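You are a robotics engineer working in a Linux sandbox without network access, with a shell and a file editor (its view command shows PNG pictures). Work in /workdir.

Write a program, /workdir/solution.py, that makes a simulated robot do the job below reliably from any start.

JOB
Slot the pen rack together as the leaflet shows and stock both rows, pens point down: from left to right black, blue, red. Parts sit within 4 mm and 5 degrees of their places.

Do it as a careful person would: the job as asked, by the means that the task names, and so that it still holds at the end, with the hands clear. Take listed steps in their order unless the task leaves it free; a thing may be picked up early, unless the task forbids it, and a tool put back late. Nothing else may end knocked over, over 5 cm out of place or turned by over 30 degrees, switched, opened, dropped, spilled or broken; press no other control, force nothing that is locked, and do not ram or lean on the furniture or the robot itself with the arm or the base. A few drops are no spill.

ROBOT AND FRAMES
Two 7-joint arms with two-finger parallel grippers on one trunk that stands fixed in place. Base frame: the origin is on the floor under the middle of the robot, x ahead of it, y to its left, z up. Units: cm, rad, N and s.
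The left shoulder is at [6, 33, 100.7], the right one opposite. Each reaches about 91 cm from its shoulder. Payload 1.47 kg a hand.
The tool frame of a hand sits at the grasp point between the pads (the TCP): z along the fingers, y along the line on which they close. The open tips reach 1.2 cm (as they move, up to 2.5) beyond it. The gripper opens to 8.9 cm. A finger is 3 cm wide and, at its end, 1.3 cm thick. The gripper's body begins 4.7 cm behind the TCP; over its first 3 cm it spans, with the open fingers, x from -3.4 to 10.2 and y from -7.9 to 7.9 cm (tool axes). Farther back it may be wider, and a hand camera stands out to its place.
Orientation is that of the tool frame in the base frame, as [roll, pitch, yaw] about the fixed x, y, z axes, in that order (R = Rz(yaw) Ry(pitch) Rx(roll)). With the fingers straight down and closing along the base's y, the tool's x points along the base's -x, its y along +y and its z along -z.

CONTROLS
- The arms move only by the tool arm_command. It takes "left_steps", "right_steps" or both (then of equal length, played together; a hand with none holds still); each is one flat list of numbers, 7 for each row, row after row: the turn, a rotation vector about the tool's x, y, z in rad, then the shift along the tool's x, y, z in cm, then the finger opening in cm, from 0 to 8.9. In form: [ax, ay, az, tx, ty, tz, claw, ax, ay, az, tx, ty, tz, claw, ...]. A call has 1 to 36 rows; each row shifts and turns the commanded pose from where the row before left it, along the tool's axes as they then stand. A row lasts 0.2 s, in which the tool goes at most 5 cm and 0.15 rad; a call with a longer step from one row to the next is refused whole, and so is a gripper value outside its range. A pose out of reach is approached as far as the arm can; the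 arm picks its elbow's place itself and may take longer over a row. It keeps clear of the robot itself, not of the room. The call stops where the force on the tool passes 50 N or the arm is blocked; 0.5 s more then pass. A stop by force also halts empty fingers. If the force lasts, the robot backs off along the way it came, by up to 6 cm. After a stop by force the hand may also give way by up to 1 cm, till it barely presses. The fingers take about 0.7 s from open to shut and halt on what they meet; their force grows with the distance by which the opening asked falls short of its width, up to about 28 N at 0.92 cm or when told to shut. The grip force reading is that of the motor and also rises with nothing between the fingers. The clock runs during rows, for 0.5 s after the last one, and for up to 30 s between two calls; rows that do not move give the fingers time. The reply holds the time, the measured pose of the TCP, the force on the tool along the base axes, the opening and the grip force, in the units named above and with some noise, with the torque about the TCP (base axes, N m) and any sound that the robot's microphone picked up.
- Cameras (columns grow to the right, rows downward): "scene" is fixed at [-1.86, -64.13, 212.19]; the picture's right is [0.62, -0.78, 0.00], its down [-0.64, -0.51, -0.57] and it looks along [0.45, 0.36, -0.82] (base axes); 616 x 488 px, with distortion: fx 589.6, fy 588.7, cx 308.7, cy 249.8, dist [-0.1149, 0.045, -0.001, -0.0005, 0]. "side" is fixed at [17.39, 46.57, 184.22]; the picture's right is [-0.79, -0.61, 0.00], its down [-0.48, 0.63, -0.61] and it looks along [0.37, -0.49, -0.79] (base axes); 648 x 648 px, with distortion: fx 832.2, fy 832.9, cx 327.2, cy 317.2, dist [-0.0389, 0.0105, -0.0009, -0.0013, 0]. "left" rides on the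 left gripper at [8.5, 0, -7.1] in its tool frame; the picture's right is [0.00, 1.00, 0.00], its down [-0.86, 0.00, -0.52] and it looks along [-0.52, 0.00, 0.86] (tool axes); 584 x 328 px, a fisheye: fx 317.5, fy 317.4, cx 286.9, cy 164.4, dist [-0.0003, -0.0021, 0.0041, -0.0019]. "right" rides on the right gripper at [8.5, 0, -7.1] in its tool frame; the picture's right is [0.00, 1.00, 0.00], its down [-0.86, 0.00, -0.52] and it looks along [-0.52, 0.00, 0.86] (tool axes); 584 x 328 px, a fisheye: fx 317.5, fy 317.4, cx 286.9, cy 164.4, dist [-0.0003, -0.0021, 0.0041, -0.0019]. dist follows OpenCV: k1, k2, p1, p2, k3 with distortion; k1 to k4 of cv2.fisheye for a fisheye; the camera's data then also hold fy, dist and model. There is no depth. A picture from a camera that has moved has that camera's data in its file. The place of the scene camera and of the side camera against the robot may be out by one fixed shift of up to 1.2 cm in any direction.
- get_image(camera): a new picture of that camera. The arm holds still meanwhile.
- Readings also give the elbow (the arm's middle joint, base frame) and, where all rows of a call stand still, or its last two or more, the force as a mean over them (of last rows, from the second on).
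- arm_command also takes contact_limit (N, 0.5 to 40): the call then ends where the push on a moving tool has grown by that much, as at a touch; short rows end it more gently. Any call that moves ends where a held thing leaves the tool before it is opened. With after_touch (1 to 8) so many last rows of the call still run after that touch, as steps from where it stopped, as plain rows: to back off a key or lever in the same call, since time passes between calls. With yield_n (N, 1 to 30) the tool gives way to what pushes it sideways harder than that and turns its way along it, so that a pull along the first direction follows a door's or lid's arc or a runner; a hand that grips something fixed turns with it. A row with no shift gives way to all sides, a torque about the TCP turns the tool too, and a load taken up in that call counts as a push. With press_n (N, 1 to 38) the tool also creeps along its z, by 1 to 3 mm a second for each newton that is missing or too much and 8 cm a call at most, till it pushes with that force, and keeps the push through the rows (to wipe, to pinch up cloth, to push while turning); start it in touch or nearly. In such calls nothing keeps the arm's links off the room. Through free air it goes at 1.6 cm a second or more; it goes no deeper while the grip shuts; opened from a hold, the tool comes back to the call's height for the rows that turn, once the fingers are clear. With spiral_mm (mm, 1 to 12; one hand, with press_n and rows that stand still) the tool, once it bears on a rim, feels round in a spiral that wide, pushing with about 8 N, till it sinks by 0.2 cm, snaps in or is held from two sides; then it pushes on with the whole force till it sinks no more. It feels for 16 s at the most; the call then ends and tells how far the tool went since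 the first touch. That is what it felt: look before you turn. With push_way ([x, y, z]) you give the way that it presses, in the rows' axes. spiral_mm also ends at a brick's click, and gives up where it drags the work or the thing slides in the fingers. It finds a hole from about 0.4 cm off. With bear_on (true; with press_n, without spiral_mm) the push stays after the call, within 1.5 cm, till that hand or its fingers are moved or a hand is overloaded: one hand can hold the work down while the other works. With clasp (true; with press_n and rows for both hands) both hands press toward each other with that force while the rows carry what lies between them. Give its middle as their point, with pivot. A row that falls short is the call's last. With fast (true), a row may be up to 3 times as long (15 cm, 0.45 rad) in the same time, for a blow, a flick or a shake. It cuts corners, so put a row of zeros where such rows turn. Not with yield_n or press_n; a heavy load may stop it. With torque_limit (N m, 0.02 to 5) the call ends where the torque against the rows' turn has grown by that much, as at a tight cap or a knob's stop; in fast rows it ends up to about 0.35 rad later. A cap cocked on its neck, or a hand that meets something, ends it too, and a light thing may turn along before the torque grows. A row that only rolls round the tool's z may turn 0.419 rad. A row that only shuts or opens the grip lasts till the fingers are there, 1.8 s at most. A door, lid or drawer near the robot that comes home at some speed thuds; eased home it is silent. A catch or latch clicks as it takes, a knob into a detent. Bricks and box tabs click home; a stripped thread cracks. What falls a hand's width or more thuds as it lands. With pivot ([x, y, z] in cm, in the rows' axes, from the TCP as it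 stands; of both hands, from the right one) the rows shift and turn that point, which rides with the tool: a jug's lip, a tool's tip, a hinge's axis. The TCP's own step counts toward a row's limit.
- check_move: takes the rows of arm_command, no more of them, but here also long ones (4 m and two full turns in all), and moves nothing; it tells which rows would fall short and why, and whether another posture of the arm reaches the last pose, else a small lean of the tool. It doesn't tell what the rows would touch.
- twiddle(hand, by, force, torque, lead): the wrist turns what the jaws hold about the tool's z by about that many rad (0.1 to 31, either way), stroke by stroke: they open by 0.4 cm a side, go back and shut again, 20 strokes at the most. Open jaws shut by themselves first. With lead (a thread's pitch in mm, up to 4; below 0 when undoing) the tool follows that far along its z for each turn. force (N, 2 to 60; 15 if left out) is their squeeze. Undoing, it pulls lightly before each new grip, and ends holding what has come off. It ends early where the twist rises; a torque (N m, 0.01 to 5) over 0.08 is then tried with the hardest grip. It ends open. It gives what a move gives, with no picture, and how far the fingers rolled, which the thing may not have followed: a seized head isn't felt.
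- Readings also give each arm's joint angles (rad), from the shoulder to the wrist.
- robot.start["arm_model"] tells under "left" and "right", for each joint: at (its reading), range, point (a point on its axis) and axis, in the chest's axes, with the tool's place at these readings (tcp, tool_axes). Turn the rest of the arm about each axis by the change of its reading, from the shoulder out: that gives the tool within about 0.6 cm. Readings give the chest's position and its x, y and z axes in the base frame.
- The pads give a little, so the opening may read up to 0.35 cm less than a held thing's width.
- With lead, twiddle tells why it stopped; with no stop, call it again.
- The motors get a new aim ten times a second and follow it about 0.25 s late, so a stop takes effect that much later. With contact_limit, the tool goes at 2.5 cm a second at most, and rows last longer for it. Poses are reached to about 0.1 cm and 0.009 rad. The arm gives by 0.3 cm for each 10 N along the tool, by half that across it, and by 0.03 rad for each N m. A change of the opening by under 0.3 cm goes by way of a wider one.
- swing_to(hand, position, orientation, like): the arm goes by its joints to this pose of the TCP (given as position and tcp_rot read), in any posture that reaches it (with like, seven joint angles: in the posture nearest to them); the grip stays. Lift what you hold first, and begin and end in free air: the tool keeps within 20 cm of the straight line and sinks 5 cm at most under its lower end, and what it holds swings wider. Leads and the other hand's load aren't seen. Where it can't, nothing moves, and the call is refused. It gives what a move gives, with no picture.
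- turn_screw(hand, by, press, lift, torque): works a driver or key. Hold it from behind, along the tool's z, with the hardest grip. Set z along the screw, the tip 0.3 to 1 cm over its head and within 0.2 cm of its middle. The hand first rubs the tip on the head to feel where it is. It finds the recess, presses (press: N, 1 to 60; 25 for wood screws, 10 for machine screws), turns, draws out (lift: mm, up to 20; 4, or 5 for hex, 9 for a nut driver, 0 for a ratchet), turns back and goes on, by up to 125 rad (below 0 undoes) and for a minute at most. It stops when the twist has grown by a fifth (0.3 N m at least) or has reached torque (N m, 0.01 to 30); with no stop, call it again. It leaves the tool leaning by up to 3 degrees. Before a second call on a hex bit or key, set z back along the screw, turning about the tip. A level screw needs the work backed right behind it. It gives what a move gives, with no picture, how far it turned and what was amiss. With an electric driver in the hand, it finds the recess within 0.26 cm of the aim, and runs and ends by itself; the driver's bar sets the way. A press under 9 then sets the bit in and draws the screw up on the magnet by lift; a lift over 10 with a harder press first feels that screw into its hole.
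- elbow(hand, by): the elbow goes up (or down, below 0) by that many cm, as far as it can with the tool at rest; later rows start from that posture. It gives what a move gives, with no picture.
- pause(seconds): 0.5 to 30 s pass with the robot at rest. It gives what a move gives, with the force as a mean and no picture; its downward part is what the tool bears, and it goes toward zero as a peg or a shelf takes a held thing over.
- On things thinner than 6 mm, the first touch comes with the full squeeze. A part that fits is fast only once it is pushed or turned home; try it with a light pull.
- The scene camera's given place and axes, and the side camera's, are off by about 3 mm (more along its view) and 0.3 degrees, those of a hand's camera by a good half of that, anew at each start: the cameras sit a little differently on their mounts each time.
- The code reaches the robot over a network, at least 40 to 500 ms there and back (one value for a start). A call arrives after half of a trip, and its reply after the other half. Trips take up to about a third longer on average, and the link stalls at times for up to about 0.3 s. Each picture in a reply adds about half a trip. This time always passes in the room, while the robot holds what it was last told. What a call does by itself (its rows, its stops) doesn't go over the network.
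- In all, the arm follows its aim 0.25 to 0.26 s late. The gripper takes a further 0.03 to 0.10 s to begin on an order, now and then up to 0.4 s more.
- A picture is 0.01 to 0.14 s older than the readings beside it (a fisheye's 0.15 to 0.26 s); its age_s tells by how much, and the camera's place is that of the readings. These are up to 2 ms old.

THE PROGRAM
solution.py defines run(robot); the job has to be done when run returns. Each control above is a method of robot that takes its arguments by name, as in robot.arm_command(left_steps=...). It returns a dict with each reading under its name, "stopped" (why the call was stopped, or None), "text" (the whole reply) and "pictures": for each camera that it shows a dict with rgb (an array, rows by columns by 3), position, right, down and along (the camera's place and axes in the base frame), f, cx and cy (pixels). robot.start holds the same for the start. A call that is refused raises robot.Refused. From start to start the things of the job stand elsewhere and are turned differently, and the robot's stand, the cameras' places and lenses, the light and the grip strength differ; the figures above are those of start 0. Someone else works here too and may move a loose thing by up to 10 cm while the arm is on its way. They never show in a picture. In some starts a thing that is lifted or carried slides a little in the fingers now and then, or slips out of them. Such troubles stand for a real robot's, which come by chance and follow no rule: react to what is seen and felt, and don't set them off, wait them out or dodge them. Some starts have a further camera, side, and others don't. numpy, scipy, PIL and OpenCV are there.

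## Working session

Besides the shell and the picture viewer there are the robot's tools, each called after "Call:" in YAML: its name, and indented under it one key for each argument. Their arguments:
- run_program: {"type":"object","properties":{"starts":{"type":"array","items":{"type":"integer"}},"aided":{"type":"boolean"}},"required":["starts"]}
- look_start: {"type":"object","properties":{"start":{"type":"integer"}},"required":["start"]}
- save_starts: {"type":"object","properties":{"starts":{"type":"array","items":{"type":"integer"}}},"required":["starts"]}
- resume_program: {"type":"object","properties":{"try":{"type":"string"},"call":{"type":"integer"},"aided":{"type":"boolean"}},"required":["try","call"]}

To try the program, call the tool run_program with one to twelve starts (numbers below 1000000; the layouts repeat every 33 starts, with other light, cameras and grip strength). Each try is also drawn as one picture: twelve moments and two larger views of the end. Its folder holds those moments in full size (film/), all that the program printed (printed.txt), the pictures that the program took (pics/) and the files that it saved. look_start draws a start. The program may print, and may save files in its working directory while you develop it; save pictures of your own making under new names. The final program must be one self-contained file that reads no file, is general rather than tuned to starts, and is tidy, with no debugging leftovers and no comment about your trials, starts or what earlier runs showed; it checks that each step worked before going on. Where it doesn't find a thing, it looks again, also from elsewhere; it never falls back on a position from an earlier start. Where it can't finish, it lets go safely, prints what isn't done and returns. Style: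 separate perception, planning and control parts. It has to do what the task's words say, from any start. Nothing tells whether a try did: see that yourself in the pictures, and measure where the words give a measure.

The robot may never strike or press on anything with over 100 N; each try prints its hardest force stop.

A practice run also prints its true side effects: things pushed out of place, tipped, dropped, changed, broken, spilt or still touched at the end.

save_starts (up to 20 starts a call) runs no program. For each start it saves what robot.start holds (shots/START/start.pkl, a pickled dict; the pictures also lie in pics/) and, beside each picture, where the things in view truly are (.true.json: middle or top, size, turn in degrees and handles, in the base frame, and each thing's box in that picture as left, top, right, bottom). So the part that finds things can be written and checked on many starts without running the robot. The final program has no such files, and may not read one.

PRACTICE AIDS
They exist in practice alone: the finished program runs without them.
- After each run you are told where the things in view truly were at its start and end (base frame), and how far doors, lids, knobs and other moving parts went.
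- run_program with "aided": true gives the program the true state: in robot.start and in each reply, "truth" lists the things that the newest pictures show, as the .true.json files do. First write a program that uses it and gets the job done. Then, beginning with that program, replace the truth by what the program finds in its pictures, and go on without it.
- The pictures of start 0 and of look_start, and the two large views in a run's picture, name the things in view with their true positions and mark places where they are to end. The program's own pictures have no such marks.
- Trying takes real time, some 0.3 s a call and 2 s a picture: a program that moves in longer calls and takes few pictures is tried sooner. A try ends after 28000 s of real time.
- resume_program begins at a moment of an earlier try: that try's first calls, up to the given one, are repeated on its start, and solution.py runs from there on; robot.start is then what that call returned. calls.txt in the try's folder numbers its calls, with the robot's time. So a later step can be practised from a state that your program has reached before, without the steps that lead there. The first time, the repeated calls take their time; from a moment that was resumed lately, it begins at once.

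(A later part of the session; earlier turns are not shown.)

```bash
cd /workdir && cat src/36_strays* src/38_scene*
```

```text
# ======================================================================
# Perception: finding a part that has fallen, in whatever attitude
# ======================================================================

SEARCH_HEIGHT = 20.0
ASTRAY = np.array([0.3, 0.3, 0.3, 0.04, 0.04, 0.04])
SHOWS = {HEADER: ["white", "blue"], HOLDER: ["black"], PEN_BLOCK: ["black"]}      # the other things show only white
LYING = {SIDE: spin(X, 90), PLATE: np.eye(4), HEADER: spin(Y, 90), PEN: spin(Y, 90)}
LOOKALIKES = {SIDE: [spin(Z, 180)], PLATE: [shift(0, y) for y in COLUMN_Y if y], HEADER: [shift(0, 0, HEADER_HEIGHT) @ spin(X, 180)],
              PEN: [shift(0, 0, 12.87) @ spin(X, 180)]}                           # motions that leave much of a part's outline in place


def table_map(views, others):
    """Which cells of the plan grid lie on the table top."""
    green = cv2.morphologyEx((plan_maps(views, "table", TABLE_Z, others)[1] > 0.5).astype(np.uint8), cv2.MORPH_OPEN, np.ones((5, 5)))
    return cv2.fillConvexPoly(0 * green, cv2.convexHull(cv2.findNonZero(green)), 1) > 0 if green.any() else green > 0


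def cells_of(points):
    return np.rint((points - [WORK_AREA[0][0], WORK_AREA[1][0], TABLE_Z + CELL / 2]) / CELL).astype(int)


def look_up(array, points):
    """Values of a plan map or of a volume at points; outside it, those of its border."""
    return np.take(array, np.ravel_multi_index(np.moveaxis(cells_of(points), -1, 0)[:array.ndim], array.shape, mode="clip"))


def widen(mask, pixels):
    return cv2.dilate(mask.astype(np.float32), cv2.getStructuringElement(cv2.MORPH_ELLIPSE, (2 * pixels + 1,) * 2))


def marks_of(shape, colour):
    """Points of a part by what shows there: a colour or an edge."""
    if shape is PEN:
        return {colour: np.outer(np.r_[1.9:4.9:0.4, 8.2:12.9:0.4], Z), "white": np.outer([0.9, 5.5, 6.0, 6.5, 7.0, 7.4, 13.6], Z)}
    inner = apply(shape.boxes.frames[0], RANDOM.uniform(-13, 13, (6000, 3)) * (shape.boxes.halves[0] > SHEET))
    inner = inner[shape.boxes.holds(inner) & (np.linalg.norm(inner[:, None] - shape.points, axis=2).min(1) > 0.5)]
    if shape is PLATE:
        inner = inner[(abs(inner[:, 0]) > HOLE / 2) | (abs(inner[:, 1:2] - COLUMN_Y).min(1) > HOLE / 2)]
    return {"white": inner[:50], "edge": RANDOM.permutation(shape.points)[:70]}


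def news_in(view, things, table, kinds):
    """How far off the known things are in each pixel, and for each kind of mark an image that is
    1 where it shows unexplained, near 0 where it may belong to something else and -1 where it does not show."""
    eye, rays = view.pose[:3, 3], view.camera.rays() @ view.pose[:3, :3].T
    depth = (TABLE_Z - eye[2]) / np.minimum(rays[..., 2], -1e-3)
    strange = ~look_up(table, eye + depth[..., None] * rays)
    explained = {kind: strange.copy() for kind in kinds}
    for thing in [None] + things:
        distance = (view.blocked if thing is None else thing.boxes.grown(0.1)).distances(eye, rays)
        for kind in kinds:
            own = thing is None or thing.shape is LEAFLET or kind in (thing.colour, *SHOWS.get(thing.shape, ["white"]))
            explained[kind][distance < depth] = own
        depth = np.minimum(depth, distance)
    images = {}
    for kind in kinds:
        if kind == "edge":
            edges = cv2.Canny(np.clip(view.image, 0, 255).astype(np.uint8), 25, 50) * (widen(tinted(view.image, "white"), 2) > 0.5)
            edges[widen(explained[kind], 3) > 0] = 0
            for thing in things:
                outline = Outline(view, thing.shape, thing.frame, Boxes.joined(other.boxes for other in things if other is not thing))
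                for pixel, along in zip(outline.pixels, 4 * outline.tangent):
                    cv2.line(edges, np.rint(pixel - along).astype(int), np.rint(pixel + along).astype(int), 0, 4)
            pixels_off = np.minimum(cv2.distanceTransform((edges == 0).astype(np.uint8), cv2.DIST_L2, 3), 20.0)
            images[kind] = np.exp(-0.5 * (pixels_off / 3.0) ** 2)
        else:
            images[kind] = widen(tinted(view.image, kind), 1) * (2 - 0.85 * widen(explained[kind], 2)) - 1
    return depth, images


def clue_volumes(views, things, table, kinds):
    """For each kind of mark and each cell over the table, how much the views speak for such a mark there."""
    grid = np.stack([plan_grid(TABLE_Z + height) for height in np.arange(CELL / 2, SEARCH_HEIGHT, CELL)], 2).astype(np.float32)
    totals, count = {kind: np.zeros(grid.shape[:3], np.float32) for kind in kinds}, 1.0
    for view in views:
        depth, images = news_in(view, things, table, kinds)
        pixels = np.rint(view.project(grid)).astype(int)
        index = np.ravel_multi_index((pixels[..., 1], pixels[..., 0]), depth.shape, mode="clip")
        seen = ((pixels >= 0) & (pixels < view.camera.size)).all(-1)
        seen &= np.linalg.norm(grid - view.pose[:3, 3], axis=-1) < np.take(depth, index) + 0.2
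        count = count + seen
        for kind in kinds:
            totals[kind] += seen * np.take(images[kind], index)
    over = np.pad(np.repeat(widen(table, 8)[1:-1, 1:-1, None] > 0, grid.shape[2] - 1, 2), ((1, 1), (1, 1), (0, 1)))
    return grid, {kind: np.where(over, total / count, -1) for kind, total in totals.items()}


def likely_poses(marks, attitudes, origin, grid, volumes, count):
    """Poses at which a part's marks meet the clues: many random ones are shaken and thinned out in turn.

    Half of them start from the given attitudes, turned about the upright, and more of them start near the origin.
    """
    middle, weights = np.vstack(list(marks.values())).mean(0), sum(np.maximum(volume - 0.25, 0) ** 3 for volume in volumes.values())
    weights = weights / (12 + np.linalg.norm((grid - origin)[..., :2], axis=-1)) ** 2
    if not weights.any():
        return []
    soft = {kind: gaussian_filter(maximum_filter(volume, 2), 1.0) for kind, volume in volumes.items()}

    def scores(rotations, places, clues):
        points = {kind: (own - middle) @ rotations.as_matrix().transpose(0, 2, 1) + places[:, None] for kind, own in marks.items()}
        return sum(np.where(at[..., 2] > TABLE_Z - 0.3, look_up(clues[kind], at), -1).mean(1) for kind, at in points.items())

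    size, anchors = 30000, np.vstack(list(marks.values()))
    usual = (Rotation.from_rotvec(np.outer(RANDOM.uniform(0, 2 * math.pi, size // 2), Z))
             * Rotation.from_matrix(RANDOM.choice(attitudes, size // 2)[:, :3, :3]))
    rotations = Rotation.concatenate([usual, Rotation.from_quat(RANDOM.normal(size=(size // 2, 4)))])
    places = (grid.reshape(-1, 3)[RANDOM.choice(weights.size, size, p=weights.ravel() / weights.sum(dtype=float))]
              - rotations.apply(RANDOM.choice(anchors, size) - middle))
    for keep, stride, clues in ((4000, 1.5, soft), (1500, 1.0, soft), (600, 0.6, soft), (250, 0.4, volumes), (100, 0.2, volumes)):
        merit = scores(rotations, places, clues)
        best = np.argsort(-merit)[:keep]
        rotations, places, merit = rotations[best], places[best], merit[best]
        for _ in range(12 + 6000 // keep):
            steps = stride * RANDOM.normal(size=(keep, 6)) * (RANDOM.random((keep, 6)) < 0.5)
            turned, shifted = rotations * Rotation.from_rotvec(steps[:, 3:] / 6), places + rotations.apply(steps[:, :3])
            trial = scores(turned, shifted, clues)
            better = trial > merit
            rotations = Rotation.from_quat(np.where(better[:, None], turned.as_quat(), rotations.as_quat()))
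            places[better], merit[better] = shifted[better], trial[better]
    poses = []
    for index in np.argsort(-merit):
        frame = pose(rotations[index].as_matrix(), places[index]) @ shift(*-middle)
        if all(np.linalg.norm(apply(frame, anchors) - apply(other, anchors), axis=1).max() > 1.2 for other in poses):
            poses.append(frame)
    return poses[:count]


def pen_agreement(pen, colour, views, others):
    """How many more points along a pen show its colour where they should, and only there, than don't."""
    heights, total = np.r_[0.2:1.3:0.15, 2.0:4.8:0.6, 5.6:7.5:0.6, 8.3:11.4:0.6, 11.6:12.8:0.15], 0
    points, coloured = apply(pen, np.outer(heights, Z)), (heights > 7.8) | (abs(heights - 3.3) < 1.7)
    for view in views:
        seen = view.sees(points, others) & (np.linalg.norm(np.cross(unit(view.pose[:3, 3] - points), pen[:3, 2]), axis=1) > 0.4)
        total += np.where(tinted(view.colours(view.project(points)[None])[0], colour) == coloured, 1, -1)[seen].sum()
    return total


def let_fall(shape, frame, others):
    """The pose at which a part stops if it falls straight down."""
    falls = np.array([moved(frame, -drop * Z) for drop in np.arange(0, max(0.1, shape.boxes.placed(frame).lowest - TABLE_Z), 0.1)])
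    rooms = others.gaps(falls[:, None] @ shape.boxes.frames, shape.boxes.halves).min(1)
    return falls[np.cumprod(rooms > min(rooms[0], 0) - 0.05).sum() - 1]


def could_rest(shape, frame, points, others):
    """Whether a part with these points in it could be at a pose: borne by something, and not for the most part inside it."""
    boxes = shape.boxes.placed(frame)
    borne = boxes.lowest < TABLE_Z + REST_HEIGHT + 0.6 or others.gaps(boxes.frames, boxes.halves).min() < 0.6
    return borne and boxes.lowest > TABLE_Z - 0.6 and others.holds(apply(frame, points)).mean() < 0.5


def find_stray(shape, colour, views, things, table, last, hints):
    """The best fit of a part anywhere over the table, among the things that are known, or None.

    It was last known to be at one pose, and the hints are further poses to try.
    """
    marks, others = marks_of(shape, colour), Boxes.joined(thing.boxes for thing in things)
    attitudes = [last, LYING[shape], spin(X, 180) @ LYING[shape]]
    guesses = likely_poses(marks, attitudes, apply(last, shape.middle), *clue_volumes(views, things, table, list(marks)), 8)
    if shape is PLATE:
        guesses += [fit.frame for fit in find_plates(views, others)[:2]]

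    def best_fits(frames):
        fits = [Fit(shape, frame, views, 2 * ASTRAY, others, frame @ shift(*shape.middle), reaches=(8, 4, 2.5, 2)) for frame in frames]
        fits = [fit for fit in fits if could_rest(shape, fit.frame, marks[colour or "white"], others)
                and colour in (None, colour and pen_colour(fit.frame, views, others))]
        return sorted(fits, key=lambda fit: -fit.evidence - (pen_agreement(fit.frame, colour, views, others) if colour else 0))

    leading = best_fits(guesses + hints + [let_fall(shape, last, others)])[:2]
    return next(iter(best_fits([fit.frame @ motion for fit in leading for motion in [np.eye(4)] + LOOKALIKES[shape]])), None)


def facing_up(part, views, others):
    """The pose of a found part, with the header's print in front, a plate's z axis up and a pen's x axis up."""
    frame = part.frame
    if part.shape is HEADER and print_faces_front(frame, views, others) < 0:
        return frame @ spin(Z, 180)
    if part.shape is PLATE and frame[2, 2] < 0:
        return frame @ spin(Y, 180)
    return frame @ spin(Z, heading(frame[2, :2])) if part.shape is PEN else frame


# ======================================================================
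# Perception: what stands where
# ======================================================================

NAMES = {BASE: "base", HOLDER: "panel holder", PEN_BLOCK: "pen block", LEAFLET: "leaflet",
         SIDE: "side panel", PLATE: "hole plate", HEADER: "header", PEN: "pen"}


def furniture(x=64.0, y=-6.0):
    """The table under a work place, and the room to either side in front of it, where shop furniture may stand."""
    return Boxes.spanning((x - 20, x + 70, y - 90, y + 110, TABLE_Z - 10, TABLE_Z - 0.5),
                          (-10, x - 13, y + 52, y + 120, 0, 101), (-10, x - 20, y - 120, y - 75, 0, 101))


class Thing:
    """A part or a stand: its pose, the stand that carries it and its place there, its seat, and the grasp that holds it.

    A part that is astray may lie or lean in any attitude.
    """

    def __init__(self, shape, frame, carrier=None, place=None, colour=None, astray=False):
        self.shape, self.frame, self.carrier, self.place, self.colour, self.astray = shape, frame, carrier, place, colour, astray
        self.name, self.seat, self.grasp = NAMES[shape], None, None

    @property
    def kind(self):
        return self.shape, self.colour

    @property
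    def boxes(self):
        return self.shape.boxes.placed(self.frame)

    @property
    def middle(self):
        return apply(self.frame, self.shape.middle)

    @property
    def on_table(self):
        """Whether the thing stands or lies level by itself."""
        return self.carrier is None and self.grasp is None and not self.astray

    @property
    def expected(self):
        """The pose that the thing should have by what holds it."""
        if self.on_table:
            return upright(self.frame, self.frame[2, 3] if self.shape is PLATE else TABLE_Z)
        return self.frame if self.carrier is None else self.carrier.frame @ self.place

    @property
    def doubt(self):
        """How far the thing may be from where it is expected, and in which axes."""
        if self.grasp is not None:
            return IN_HAND[self.shape] if self.grasp.regular else LOOSELY_HELD, self.frame @ self.grasp.tool @ self.grasp.pinch
        if self.astray:
            return ASTRAY, self.frame @ shift(*self.shape.middle)
        return UNMOVED if self.carrier is None else (STORED if self.seat is None else SEATED)[self.shape], self.expected

    def lodge(self, stand, place, seat=None):
        self.carrier, self.place, self.seat, self.astray = stand, place, seat, False
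        self.frame = aligned(self.shape, self.frame, self.expected)

    def dislodge(self):
        self.carrier, self.place, self.seat, self.astray = None, None, None, True


class Scene:
    """Everything on the table as last seen, and the parts that have gone from where they were."""

    def __init__(self):
        self.things, self.gone, self.stands, self.furniture = [], [], {}, furniture()
        self.views = []                      # the latest pictures of the whole work place
        self.inland = None                   # plan map of the distance from the table's edge

    @property
    def base(self):
        return self.stands[BASE]

    def add(self, *arguments):
        self.things.append(Thing(*arguments))
        return self.things[-1]

    def strike_off(self, parts):
        self.things, self.gone = [thing for thing in self.things if thing not in parts], self.gone + parts

    def boxes(self, *without):
        return Boxes.joined(thing.boxes for thing in self.things if thing not in without)

    def obstacles(self, *without):
        """What an arm must keep clear of. A pen that leans in the rack gives way as far as upright."""
        return Boxes.joined([self.furniture] + [thing.shape.boxes.placed(thing.expected if thing.seat and thing.shape is PEN else thing.frame)
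                                                for thing in self.things if thing not in without])
< truncated lines 275-286 >
...colour) if shape else thing.shape in SPINS)]

    def missing(self, shape, colour=None):
        """How many parts of a kind are not accounted for."""
        return sum(seat.kind == (shape, colour) for seat in SEATS) - sum(thing.kind == (shape, colour) for thing in self.things)

    def carried_by(self, stand):
        return [thing for thing in self.things if thing.carrier is stand]

    def group(self, stand):
        return Group([(thing.shape, inverse(stand.frame) @ thing.frame) for thing in [stand] + self.carried_by(stand)])

    def home(self, seat):
        return self.base.frame @ seat.frame

    def part_in(self, seat):
        return next((thing for thing in self.things if thing.seat is seat), None)

    def open_seats(self):
        """The empty seats of the first step that is not done."""
        empty = ([seat for seat in step if self.part_in(seat) is None] for step in STEPS)
        return next((seats for seats in empty if seats), [])

    def bears(self, part):
        """Whether another part in the rack rests on this one."""
        return any(part.seat in other.seat.guides for other in self.carried_by(self.base))

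    @property
    def shear(self):
        """How far the back plate is off to the left, with the side panels leaning under it."""
        return (inverse(self.base.frame) @ self.part_in(STEPS[1][1]).frame)[1, 3]

    def leans(self, part):
        """Whether a part in the rack is too crooked: a pen in its hole, or the header along with the side panels."""
        return slant(part.frame[:3, 2]) > 4.9 if part.shape is PEN else part.shape is HEADER and abs(self.shear) > 0.3

    def mouths(self, seat):
        """Where the openings for a part's ends now are."""
        points = apply(moved(seat.frame, seat.entry * Z), seat.ends)
        return np.array([apply(self.part_in(guide).frame @ inverse(guide.frame) if guide else self.base.frame, point)
                         for guide, point in zip(seat.guides, points)])

    def vacancies(self, shape, colour):
        """Free places for a kind of part, each as a stand, the place in it, and the seat if it is one."""
        places = [(self.base, seat.frame, seat) for seat in SEATS if seat.kind == (shape, colour)]
        places += [(self.stands[PEN_BLOCK], hole, None) for hole in BLOCK_HOLES if shape is PEN]
        places += [(self.stands[HOLDER], slot @ spin(Z, yaw), None) for slot in HOLDER_SLOTS for yaw in SLOT_TURNS.get(shape, ())]
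        return [(stand, place, seat) for stand, place, seat in places
                if all(gap_between(place, part.place)[0] > 1.0 for part in self.carried_by(stand))]

    def bare_places(self):
        """Poses at which a plate could lie on the bare table."""
        bare, grid = plan_maps(self.views, "table", TABLE_Z, self.boxes())[1] > 0.3, plan_grid(TABLE_Z + SHEET / 2)
        points = np.array(list(itertools.product(np.arange(-4, 4.1, 1.0), np.arange(-11, 11.1, 1.0), [0])))
        places = np.array([shift(*at) @ spin(Z, yaw) for at in grid[::5, ::5].reshape(-1, 3) for yaw in range(-80, 81, 20)])
        cells = cells_of(points @ places[:, :3, :3].transpose(0, 2, 1) + places[:, None, :3, 3])[..., :2]
        inside = ((cells >= 0) & (cells < bare.shape)).all((1, 2))
        places = places[inside][bare[cells[inside, :, 0], cells[inside, :, 1]].all(1)]
        return places[self.boxes().gaps(places, PLATE.boxes.halves[0]) > 2.0]

    # -------------------------------------------------- finding things

    def survey(self, views):
        """Bring the stands up to date from pictures from above; if no part is held, strike off the loose ones that don't show."""
        held = any(thing.grasp for thing in self.things)
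        self.strike_off([thing for thing in self.things if thing.astray and not held])
        for shape, room in ((BASE, Boxes()), (HOLDER, HOLDER_ROOM), (PEN_BLOCK, BLOCK_ROOM)):
            if shape not in self.stands:
                self.find_stand(shape, room, views)
            elif self.measure(self.stands[shape], views) is False:
                self.follow_stand(self.stands[shape], views)
        if not held:
            self.strike_off([part for part in self.loose() if self.measure(part, views) is False])
            self.map_table(views)

    def find_stand(self, shape, room, views):
        fit = find_stand(shape, shape, room, views, self.boxes())
        if fit is not None and not self.stands:           # the first find also shows how the cameras sit
            fit = Fit(shape, *fit_mounts([shape], [fit.frame], views, STANDING, [Boxes()]), views, STANDING, reaches=(2,))
        note('stand', NAMES[shape], fit and (rpy(fit.frame), fit.hits, fit.count, round(fit.support, 2)))
        if fit is None or fit.support < SEEN:
            raise Trouble(f"the {NAMES[shape]} is not to be seen")
        if not self.stands:
            self.furniture = furniture(*fit.frame[:2, 3])
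        self.stands[shape] = self.add(shape, fit.frame)

    def follow_stand(self, stand, views):
        """Find a stand that seems to have been moved. It may only be covered, so it stays if it shows nowhere else."""
        fit = find_stand(stand.shape, self.group(stand), Boxes(), views, self.boxes(stand, *self.carried_by(stand)))
        note('follow', stand.name, fit and (rpy(fit.frame), fit.hits, fit.count, round(fit.support, 2)))
        if fit is not None and fit.support > SEEN:
            self.relocate(stand, fit.frame)

    def map_table(self, views):
        """Find the leaflet, and the table top in front of it."""
        leaflet = next((thing for thing in self.things if thing.shape is LEAFLET), None)
        frame = find_leaflet(views, self.boxes(leaflet))
        if frame is None and leaflet is None:
            raise Trouble("the leaflet is not to be seen")
        leaflet = leaflet or self.add(LEAFLET, frame)
        leaflet.frame = leaflet.frame if frame is None else frame
        covered = Boxes.spanning((-0.5, 60, -23, 23, -1, 1)).placed(leaflet.frame).holds(plan_grid(TABLE_Z).reshape(-1, 3))
        table = table_map(views, self.boxes())
        self.views, self.inland = views, CELL * distance_transform_edt(table) * ~covered.reshape(table.shape)

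    def find_plates(self, views):
        for fit in find_plates(views, self.boxes()) if self.missing(PLATE) else ():
            note('plate', rpy(fit.frame), fit.hits, fit.count, round(fit.support, 2))
            if fit.support > CLEARLY_SEEN and self.missing(PLATE):
                self.add(PLATE, fit.frame)

    def take_stock(self, stand, views):
        """Find anew what stands in the panel holder or in the pen block."""
        self.things = [thing for thing in self.things if thing.carrier is not stand]
        (self.find_panels if stand.shape is HOLDER else self.find_pens)(stand, views)

    def find_panels(self, holder, views):
        for shape, place, fit in sorted(find_panels(holder.frame, views, self.boxes()), key=lambda entry: -entry[2].evidence):
            note('slot', NAMES[shape], rpy(fit.frame), fit.hits, fit.count, round(fit.support, 2))
            if fit.support > SEEN and self.missing(shape):
                facing = spin(Z, 180 * (shape is HEADER and print_faces_front(fit.frame, views, self.boxes()) < 0))
                self.add(shape, fit.frame @ facing, holder, place @ facing)

    def find_pens(self, block, views):
        pens = [self.add(PEN, block.frame @ hole, block, hole) for hole in BLOCK_HOLES]
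        for pen in pens:
            fit = search_fit(PEN, pen.frame, views, STORED[PEN], self.boxes(pen), enough=0.5)
            pen.frame, pen.colour = fit.frame, pen_colour(fit.frame, views, self.boxes(pen))
            note('pen', pen.colour, rpy(fit.frame), fit.hits, fit.count, round(fit.support, 2))
            if pen.colour is None and fit.support < SEEN:
                self.things.remove(pen)

    def last_known(self, shape, colour):
        """Where a missing part was last known to be; one that has never been seen is taken to belong over the base."""
        return next((thing.frame for thing in reversed(self.gone) if thing.kind == (shape, colour)), moved(self.base.frame, 10 * Z))

    def seek(self, shape, colour, views, suspects):
        """The likeliest pose of a missing part, as a stray that is not entered yet, and its support."""
        hints = [stand.frame @ place for stand, place, _ in self.vacancies(shape, colour)] + [part.frame for part in suspects]
        fit = find_stray(shape, colour, views, self.things, self.inland > 0, self.last_known(shape, colour), hints)
        note('seek', NAMES[shape], colour, len(views), fit and (rpy(fit.frame), fit.hits, fit.count, round(fit.support, 2)))
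        return (None, 0.0) if fit is None else (Thing(shape, fit.frame, colour=colour, astray=True), fit.support)

    def enter(self, part, views):
        """Add a part that has been found; it is astray unless it sits in a stand or is a plate that lies level."""
        part.frame = facing_up(part, views, self.boxes())
        for stand, place, seat in self.vacancies(*part.kind):
            if sits(part.shape, part.frame, stand.frame @ place, 5 if seat else 10):
                part.lodge(stand, place, seat)
        for level in (upright(part.frame, TABLE_Z + height + SHEET / 2) for height in (0.0, REST_HEIGHT) if part.shape is PLATE):
            if (gap_between(part.frame, level) < (0.15, 1.2)).all():
                part.frame, part.astray = level, False
        self.things.append(part)
        note('FOUND', part.name, part.colour, rpy(part.frame), 'astray', part.astray, part.carrier and part.carrier.name, part.seat and part.seat.name)

    # -------------------------------------------------- measuring known things

    def relocate(self, thing, frame):
        """Give a thing a new pose; what it carries goes along."""
        change = frame @ inverse(thing.frame)
        for other in [thing] + self.carried_by(thing):
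            other.frame = squared(change @ other.frame)

    def measure(self, thing, views, slack=0.0):
        """Bring the pose of a thing up to date; returns whether it shows there, or None if the views cannot tell."""
        fit = self.fit_standing(thing, views) if thing.on_table else self.fit_part(thing, views, slack)
        note('measure', thing.name, rpy(fit.frame), 'd', tw(inverse(thing.frame) @ fit.frame), fit.hits, fit.count, round(fit.support, 2), 'last', fit.latest.sum(), len(fit.latest))
        if fit.support >= (CLEARLY_SEEN if thing.on_table and thing.shape is PLATE else SEEN):
            self.relocate(thing, fit.frame)
            return True
        telling = fit.count > (20 if thing.shape is PEN else 50) and (thing.seat is None or fit.support < HARDLY_SEEN)
        return False if telling else None

    def calibrate(self, views):
        """Find how the cameras sit on their mounts, from the white things on the table."""
        things, errors = [self.base] + self.loose(PLATE), {view.camera: view.camera.error for view in views}
        frames = fit_mounts([thing.shape for thing in things], [thing.expected for thing in things], views, STANDING,
                            [self.boxes(thing) for thing in things])
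        support = Fit(BASE, frames[0], views, UNMOVED, self.boxes(self.base), reaches=(2,)).support
        note('calib', rpy(frames[0]), round(support, 2), *[tw(camera.error) for camera in errors])
        if support < CLEARLY_SEEN:
            for camera, error in errors.items():
                camera.error = error
            raise Trouble("the base is not where it was")
        for thing, frame in zip(things, frames):
            self.relocate(thing, frame)

    def confirm(self, thing, views, needed=True):
        """Measure a thing; if it is not there, that is trouble."""
        if self.measure(thing, views) not in (True, needed or None):
            raise Trouble(f"the {thing.name} is not where it was")

    def confirm_loose(self, part, views):
        """Make sure of a part that is to be taken, and of the stand that it is in."""
        if part.carrier is not None:
            self.confirm(part.carrier, views, needed=False)
        self.confirm(part, views)
        colour = part.colour and pen_colour(part.frame, views, self.boxes(part))
        if colour not in (part.colour, None):
            part.colour = colour
            raise Trouble(f"the pen is {colour} after all")

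    def measure_rack(self, views):
        """The base, and then the parts in it whose lean may have changed; returns False if the base does not show."""
        if self.measure(self.base, views) is False:
            return False
        for part in filter(None, map(self.part_in, STEPS[1] + STEPS[0])):
            self.measure(part, views)
        return True

    def is_home(self, part, views):
        """Whether a part sits in its seat, for all that the views tell."""
        home = self.measure(part, views, UNSEATED) is not False and sits(part.shape, part.frame, self.home(part.seat))
        note('HOME', part.seat.name, home, *misfit(part.shape, part.frame, self.home(part.seat)))
        return home

    def fit_standing(self, thing, views):
        """A thing on the table is first sought together with what it carries."""
        group, others = self.group(thing), self.boxes(thing, *self.carried_by(thing))
        whole = Fit(group, thing.expected, views, UNMOVED, others)
        if whole.support < (0.8 if thing.shape is PLATE else 0.6):
            wider = search_fit(group, thing.expected, views, STANDING, others)
            whole = wider if wider.evidence > whole.evidence + 12 + 0.04 * whole.count else whole
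        if len(group.members) > 1:
            carried = Group(group.members[1:]).boxes.placed(whole.frame)
            alone = Fit(thing.shape, upright(whole.frame), views, UNMOVED / 2, Boxes.joined([others, carried]), reaches=(3, 2))
            whole.frame = alone.frame if alone.support > 0.6 and alone.count > 60 else whole.frame
        return whole

    def fit_part(self, part, views, slack):
        """A part in a hand, in a stand or astray; side panels under a plate lean as far as the plate is off to one side."""
        guess, (spread, axes), plates = part.expected, part.doubt, [self.part_in(seat) for seat in STEPS[1] if self.part_in(seat)]
        if part.shape is SIDE and part.seat and plates:
            _, aside, height = (inverse(self.base.frame) @ plates[-1].frame)[:3, 3]
            guess, spread = guess @ spin(X, math.degrees(-aside / (height - GROOVE_FLOOR))), spread * LINKED
        first = np.clip(as_twist(inverse(axes) @ part.frame @ inverse(guess) @ axes), -2 * spread, 2 * spread)
        others, enough = self.boxes(part), 0.55 if part.shape is PEN else 0.75
        fit = search_fit(part.shape, guess, views, spread + slack, others, axes, enough, first)
        return fit if part.grasp is None or fit.support > enough else fit_slid(fit, part.shape, guess, views, spread, others, axes)
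```

```bash
cd /workdir && cat src/57_handle* src/60_job*
```

```text
# ======================================================================
# Control: taking, passing and putting down
# ======================================================================

class Handling:
    """Grips parts and lets go of them."""

    def __init__(self, eyes):
        self.eyes, self.arms, self.scene = eyes, eyes.arms, eyes.scene

    def reach_for(self, transfer, known=()):
        """Bring the open fingers before a part, looking on the way; returns how far off they stand."""
        hand, part = transfer.hand, transfer.part
        views = [*known, *self.eyes.inspect(hand, [part], 1 if part.on_table or part.carrier else 2, known)]
        self.scene.confirm_loose(part, views)
        hand.grip(transfer.grasp.opening)
        far = RISE[part.shape] + 1.5 * (part.shape is SIDE and part.carrier is not None)
        self.arms.travel(hand, moved(transfer.tool, far * transfer.approach))
        self.scene.confirm_loose(part, views + [hand.look()])
        return far

    def close_on(self, transfer, far):
        """Feel the way in and shut the fingers; if they don't get the part, they go back out."""
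        hand, grasp, goal, approach = transfer.hand, transfer.grasp, transfer.tool, transfer.approach
        fine = grasp.opening - grasp.width < 0.8
        hand.settle(moved(goal, (0.8 if fine else far) * approach), rounds=3 if fine else 1)
        touched = hand.feel(moved(goal, 0.5 * approach), step=0.45) if grasp.deeper and not fine else False
        touched = touched or hand.feel(moved(goal, -grasp.deeper * approach), step=0.1 if fine or grasp.deeper else 0.45)
        note('at', tw(inverse(goal) @ hand.tool), touched)
        inside = (hand.tool - goal)[:3, 3] @ approach < (0.25 if fine or grasp.deeper else 0.5)
        if inside and touched and grasp.deeper:           # the tips reach further as they close
            hand.go(moved(hand.aim, (0.15 + max(0.0, fingertip(grasp.width) - fingertip(grasp.opening))) * approach), step=0.2)
        if inside:
            hand.grip(0.0)
            note('gripped', hand.gap, hand.force, tw(inverse(goal) @ hand.tool))
            if abs(hand.gap - grasp.width) <= 0.3:
                return
            hand.grip(grasp.opening)
        hand.feel(moved(goal, far * approach), limit=8.0, step=0.3)
        raise Trouble(f"the fingers {'did not close on' if inside else 'met something on the way to'} the {transfer.part.name}")

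    def grip(self, transfer, known=()):
        """Get a part between the fingers; a grasp that fails is less likely to be chosen again."""
        note('pick', transfer.part.name, transfer.hand.name, round(transfer.rating, 2), rpy(transfer.grasp.tool), transfer.grasp.width, transfer.grasp.regular, transfer.lift)
        try:
            self.close_on(transfer, self.reach_for(transfer, known))
        except Trouble:
            transfer.hand.failures.append(transfer.tool)
            raise

    def pick(self, transfer):
        """Take a part from where it stands or lies."""
        hand, part, astray = transfer.hand, transfer.part, transfer.part.astray
        self.arms.park(hand.other)
        if abs(hand.joints[2]) > 0.6:
            self.arms.park(hand)
        self.grip(transfer)
        lifted = moved(hand.aim, RISE[part.shape] * transfer.approach if transfer.lift is None else transfer.lift)
        hand.take_hold(part, transfer.grasp, transfer.frame)
        if astray and hand.feel(lifted, limit=10.0, step=0.3):
            hand.failures.append(hand.tool)
            self.release(hand)
            raise Trouble(f"the {part.name} does not come free")
        hand.go(lifted, self.arms.above(hand, lifted), step=0.8)
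        if part.shape is not PEN:
            self.scene.measure(part, [hand.look()])

    def release(self, hand):
        """Open the fingers and take them back the way they came."""
        grasp, part = hand.load.grasp, hand.let_go()
        way = part.frame[:3, :3] @ grasp.approach
        hand.grip(grasp.opening)
        hand.go(moved(hand.aim, 0.8 * way), step=0.2)
        hand.go(moved(hand.aim, (2.0 if part.shape is PLATE else 4.0) * way), step=1.0)

    def hand_over(self, giver, goals, drop):
        """Pass the held part to the other hand, with a view to its goals."""
        taker, part, old = giver.other, giver.load, giver.load.grasp
        self.arms.park(taker)
        tool, transfer = plan_handover(giver, goals, drop, self.scene.obstacles(part), self.scene.risk_at)
        note('HANDOVER', part.name, giver.name, rpy(tool))
        self.arms.travel(giver, tool)
        giver.berth = taker.berth = 0.3
        try:
            self.grip(transfer, [giver.look()])
            way, frame = part.frame[:3, :3] @ old.approach, transfer.frame
            taker.take_hold(giver.let_go(), transfer.grasp, frame)
            taker.errand = giver.errand
            giver.grip(old.opening)
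            giver.go(moved(giver.aim, 0.8 * way), step=0.2)
            giver.go(moved(giver.aim, (RISE[part.shape] - 0.8) * way), step=0.8)
            self.arms.park(giver)
        finally:
            giver.berth = taker.berth = BERTH
        if part.shape is not PEN:
            self.scene.measure(part, [taker.look()])

    def lay_down(self, hand, goal):
        """Put the held plate level on the table."""
        plate = hand.load
        self.arms.travel(hand, self.arms.above(hand, hand.tool_for(moved(goal, RISE[PLATE] * Z))))
        self.scene.confirm(plate, [hand.look()])
        hand.feel(hand.tool_for(moved(goal, 0.7 * Z)), step=0.45)
        hand.feel(hand.tool_for(moved(goal, -0.3 * Z)), step=0.12)
        note('laid', rpy(plate.frame))
        if plate.frame[2, 3] - goal[2, 3] > 0.4:
            raise Trouble("the plate met something on its way to the table")
        plate.frame = upright(plate.frame, TABLE_Z + SHEET / 2)
        self.release(hand)
        plate.astray = False
        self.scene.confirm(plate, [hand.look()], needed=False)

    def square_up(self, header):
        """Push the header's edge with a fingertip till the leaning rack stands straight."""
        home, side = self.scene.home(header.seat), np.sign(self.scene.shear)
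        hand, tool = plan_nudge(self.arms.hands, home, side, self.scene.obstacles(header))
        beside = moved(tool, RISE[HEADER] * side * home[:3, 1])
        note('SQUARE', hand.name, self.scene.shear, rpy(tool))
        self.arms.park(hand.other)
        hand.grip(0.0)
        self.arms.travel(hand, beside)
        hand.feel(tool, limit=2.0, step=0.1)
        hand.go(beside, step=0.5)
        self.scene.measure_rack(self.eyes.look_around([hand], [self.scene.part_in(seat) for seat in STEPS[1]]))
        note('SQUARED', self.scene.shear)

    def stand_up(self, transfer):
        """Take hold of a pen that leans in the rack and set it upright in the middle of its pocket, without taking it out."""
        hand, pen, seat = transfer.hand, transfer.part, transfer.part.seat
        note('STANDUP', seat.name, slant(pen.frame[:3, 2]))
        self.arms.park(hand.other)
        self.grip(transfer)
        hand.take_hold(pen, transfer.grasp, transfer.frame)
        hand.errand, pen.seat = seat, None
        Insertion(self.eyes, hand, seat).set_straight()
        self.release(hand)
        pen.lodge(self.scene.base, seat.frame, seat)

    def set_aside(self, hand):
        """Lower whatever a hand holds till it touches the table, and let go of it."""
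        self.arms.park(hand.other)
        tool = plan_rest(hand, self.scene.bare_places(), self.scene.obstacles(hand.load))
        self.arms.travel(hand, moved(tool, 3.0 * Z))
        hand.feel(moved(tool, -1.0 * Z), step=0.2)
        self.release(hand)


# ======================================================================
# Control: putting a part in
# ======================================================================

# Where to try in turn against an opening as seen, in cm along the base's x and y; a pen has more play than a flat part.
PROBES = [(0, 0), (0, 0), (0, 0.05), (0, -0.05), (0.06, 0), (0, 0.1), (0, -0.1), (-0.06, 0), (0, 0.15), (0, -0.15),
          (0.12, 0.04), (-0.12, -0.04), (0, 0.2), (0, -0.2)]
PEN_PROBES = [(0, 0), (0, 0), (0.18, 0), (-0.18, 0), (0, 0.18), (0, -0.18), (0.2, 0.2), (-0.2, -0.2), (0.2, -0.2), (-0.2, 0.2),
              (0.36, 0), (-0.36, 0), (0, 0.36), (0, -0.36)]
PUSHES, PEN_PUSHES = (3.0, 5.0, 8.0, 12.0), (2.5, 2.5, 4.0)      # the forces with which to push home in turn
POISED, CAUGHT, ENGAGED = -0.27, 0.35, 0.6   # depths of an end that is just over its opening, just in it and safely in it


class Insertion:
    """One hand lowers its part from over a seat into it while the other looks on.

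    The ends go in one after the other, the nearer one first, which tilts the wrist toward the shoulder.
    """

    def __init__(self, eyes, hand, seat):
        self.eyes, self.scene, self.hand, self.part, self.seat, self.seen_from = eyes, eyes.scene, hand, hand.load, seat, []
        self.place = aligned(seat.shape, seat.frame, inverse(self.scene.base.frame) @ self.part.frame)
        self.order = np.argsort(np.linalg.norm(self.scene.mouths(seat) - hand.shoulder, axis=1))
        self.ends = apply(inverse(self.place) @ seat.frame, seat.ends)[self.order]
        self.probes, self.pushes = (PEN_PROBES, PEN_PUSHES) if seat.shape is PEN else (PROBES, PUSHES)

    @property
    def home(self):
        return self.scene.base.frame @ self.place

    @property
    def mouths(self):
        return self.scene.mouths(self.seat)[self.order]

    @property
    def depths(self):
        """How far each end is in its opening."""
        return (self.mouths - apply(self.part.frame, self.ends))[:, 2]

    def watch(self, anew, needed=False):
        """Measure the part and the rack with both cameras; the free hand finds a new place if asked, or if they don't show."""
        rack = [self.scene.part_in(guide) for guide in self.seat.guides if guide] or [self.scene.base]
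        for move in (anew, True, True):
            own = [self.hand.look()]
            if move:
                self.seen_from += self.eyes.inspect(self.hand.other, [self.part] + rack, 1, own + self.seen_from, lowest=82.0)
            views = own + [self.seen_from[-1] if move else self.hand.other.look()]
            if self.scene.measure_rack(views) and self.scene.measure(self.part, views) in (True, needed or None):
                return
        raise Trouble(f"the {self.part.name} and the rack do not show as they should")

    def peck(self, depths, lead, probe):
        """Try to get the leading end into its opening."""
        hand, seat, targets, order = self.hand, self.seat, self.mouths, np.arange(len(self.ends))
        inward = (0.4, -0.04)[lead] * (seat.shape is SIDE) * unit(targets[-1] - targets[0])      # short of the groove's end
        targets[lead:] += self.scene.base.frame[:3, :2] @ self.probes[probe] + inward
        start = np.where(order < lead, np.minimum(depths, ENGAGED), max(seat.entry - seat.clear, min(depths[lead], 0)) + POISED)
        start = start + (order > lead) * (POISED - ENGAGED)
        finish = np.where(order > lead, POISED, ENGAGED)
        above, inside = (hand.tool_for(line_up(self.home, self.ends, targets - np.outer(each, Z), lead)) for each in (start, finish))
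        if probe:
            hand.trim(0.25)
        hand.settle(*[moved(hand.aim, 0.15 * Z)] * (probe > 0), above, rounds=1 if probe or lead else 3)
        hand.feel(inside, limit=2.0, step=0.1 if seat.shape is PEN else 0.07)
        note('peck', lead, probe, (apply(self.part.frame, self.ends) - self.mouths).dot(self.scene.base.frame[:3, :3]).ravel(), hand.force)

    def push_home(self, limit):
        hand, home = self.hand, self.home
        if self.part.frame[2, 3] - home[2, 3] > 0.6:
            hand.feel(hand.tool_for(moved(home, 0.4 * Z)), limit=limit, step=0.3 if self.seat.shape is PEN else 0.15)
        hand.feel(hand.tool_for(moved(home, -0.4 * Z)), limit=limit, step=0.1)
        note('home', limit, tw(inverse(home) @ self.part.frame), hand.force)

    def lower(self):
        """Look before each move, and end when the part has been pushed home."""
        probes, pushes = [0] * len(self.ends), 0
        for attempt in range(30):
            self.watch(anew=attempt % 7 == 6)
            depths = self.depths
            lead = int((depths < CAUGHT).argmax())
            note('depths', depths)
            if depths.min() > self.seat.entry - 0.3 and pushes:
                return
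            if depths.min() >= CAUGHT and pushes < len(self.pushes):
                self.push_home(self.pushes[pushes])
                pushes += 1
                if self.seat.shape is PEN and self.depths[0] > self.seat.entry - 0.75 * POCKET_DEPTH:
                    return                   # its point is in the pocket, and too little of it shows for another look
            elif depths.min() < CAUGHT and probes[lead] < len(self.probes):
                self.peck(depths, lead, probes[lead])
                probes[lead] += 1
            else:
                break
        raise Trouble(f"the {self.seat.name} does not go in")

    @contextlib.contextmanager
    def watched(self):
        """Keep the way down free of the other hand, and let that one find a place to look from."""
        self.hand.reserved = self.hand.boxes(0.5).swept((self.home - self.part.frame)[2, 3] * Z).grown(0.5)
        try:
            self.watch(anew=True, needed=True)
            yield
        finally:
            self.hand.reserved = Boxes()

    def carry_out(self):
        with self.watched():
            hand, hover = self.hand, self.hand.tool_for(moved(self.home, self.seat.hover * Z))
            hand.go(moved(hover, max(0.0, hand.aim[2, 3] - hover[2, 3]) * Z), hover, step=1.0)
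            self.lower()

    def set_straight(self):
        """For a part that is in its openings already."""
        self.hand.feel(self.hand.tool_for(moved(self.home, 0.5 * Z)), step=0.1)
        with self.watched():
            self.hand.settle(self.hand.tool_for(moved(self.home, 0.5 * Z)), rounds=3)
            self.push_home(self.pushes[0])


# ======================================================================
# The job
# ======================================================================

PATIENCE = 7                                 # setbacks in a row, with no further part in place, before giving up
MOST_PASSES = 4                              # of a part between the hands in one go
MOST_TOUCH_UPS = 2                           # of a part that is in its place but leans


class Job:
    def __init__(self, robot):
        self.scene = Scene()
        self.arms = Arms(robot, self.scene)
        self.eyes, self.planner = Eyes(self.arms), Planner(self.scene, self.arms.hands)
        self.handling = Handling(self.eyes)
        self.setbacks, self.most_seated, self.touched_up = 0, 0, []

    def fetch(self):
        transfer, seat = self.planner.next_transfer()
        transfer.hand.errand = seat
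        self.handling.pick(transfer)

    def deliver(self, regrasp=False):
        """Take the held part to where it should go; it changes hands till one has a grasp that will do."""
        for passes in range(MOST_PASSES + 1):
            hand = self.arms.loaded
            part, seat = hand.load, hand.errand
            goals, costs, drop = self.planner.destination(part, seat)
            suitable = part.grasp.regular and (passes or not regrasp)
            goal = self.planner.goal_for(hand, goals, costs, drop) if suitable else None
            if goal is not None:
                self.arms.park(hand.other)
                return self.handling.lay_down(hand, goal) if seat is None else self.fill(hand, seat, goal)
            if passes < MOST_PASSES:
                self.handling.hand_over(hand, goals, drop)
        raise Trouble(f"no hand gets a good grasp of the {part.name}")

    def fill(self, hand, seat, goal):
        """Put the held part into its seat, let go, and see that it sits."""
        part, tool = hand.load, hand.tool_for(goal)
        try:
            self.arms.travel(hand, self.arms.above(hand, moved(tool, seat.hover * Z)))
            Insertion(self.eyes, hand, seat).carry_out()
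        except Trouble:
            hand.failures += [tool] * (hand.load is not None)
            raise
        self.handling.release(hand)
        part.lodge(self.scene.base, seat.frame, seat)
        note('SEATED', seat.name)
        self.check([part], [each.look() for each in self.arms.hands])
        seated = len(self.scene.carried_by(self.scene.base))
        if seated > self.most_seated:
            self.most_seated, self.setbacks, hand.failures, hand.other.failures = seated, 0, [], []

    def check(self, parts, views):
        self.scene.measure_rack(views)
        for seat in self.eyes.verify(parts, views):
            raise Trouble(f"the {seat.name} does not sit in its place")

    def touch_up(self, seats):
        """Set the first part in these seats straight that leans and is easy to get at; returns whether there was one."""
        for part in filter(None, map(self.scene.part_in, seats)):
            if self.scene.leans(part) and self.touched_up.count(part.seat) < MOST_TOUCH_UPS:
                self.touched_up.append(part.seat)
                if part.shape is HEADER:
                    self.handling.square_up(part)
                    return True
                transfer = self.planner.regular_transfer([part], [self.scene.home(part.seat)], 1.0)
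                if transfer.rating > -1:
                    self.handling.stand_up(transfer)
                    return True
        return False

    def build(self):
        """Go on from the present state to the end, and look the rack over from both sides."""
        if self.arms.loaded is not None:
            self.deliver(regrasp=self.setbacks in (3, 5))
        while self.scene.open_seats():
            self.touch_up(STEPS[2])
            self.fetch()
            self.deliver()
        while True:
            parts = self.scene.carried_by(self.scene.base)
            note('AUDIT')
            self.check(parts, self.eyes.look_around(self.arms.hands, parts))
            if not self.touch_up(SEATS):
                return

    def finish(self):
        """Let go of whatever is held, take the hands away, and tell what isn't done."""
        for hand in sorted(self.arms.hands, key=lambda hand: hand.load is None):
            with contextlib.suppress(Trouble):
                self.arms.withdraw(hand)
                if hand.load is not None:
                    self.handling.set_aside(hand)
                self.arms.park(hand)
        parts = {seat: self.scene.part_in(seat) for seat in SEATS}
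        undone = [seat.name for seat, part in parts.items() if part is None or not sits(seat.shape, part.frame, self.scene.home(seat))]
        print(f"Not in place: {', '.join(undone)}." if undone else "The rack is put together and stocked.")

    def work(self):
        for hand in self.arms.hands:
            with contextlib.suppress(Trouble):
                self.arms.wake(hand)
        while self.setbacks < PATIENCE:
            try:
                for hand in self.arms.hands:
                    self.arms.withdraw(hand)
                self.eyes.survey(thorough=self.setbacks > 1)
                self.build()
                break
            except Trouble as trouble:
                note('TROUBLE', trouble)
                print(f"Trouble: {trouble}.")
                self.setbacks += 1
        self.finish()


def run(robot):
    Job(robot).work()
```

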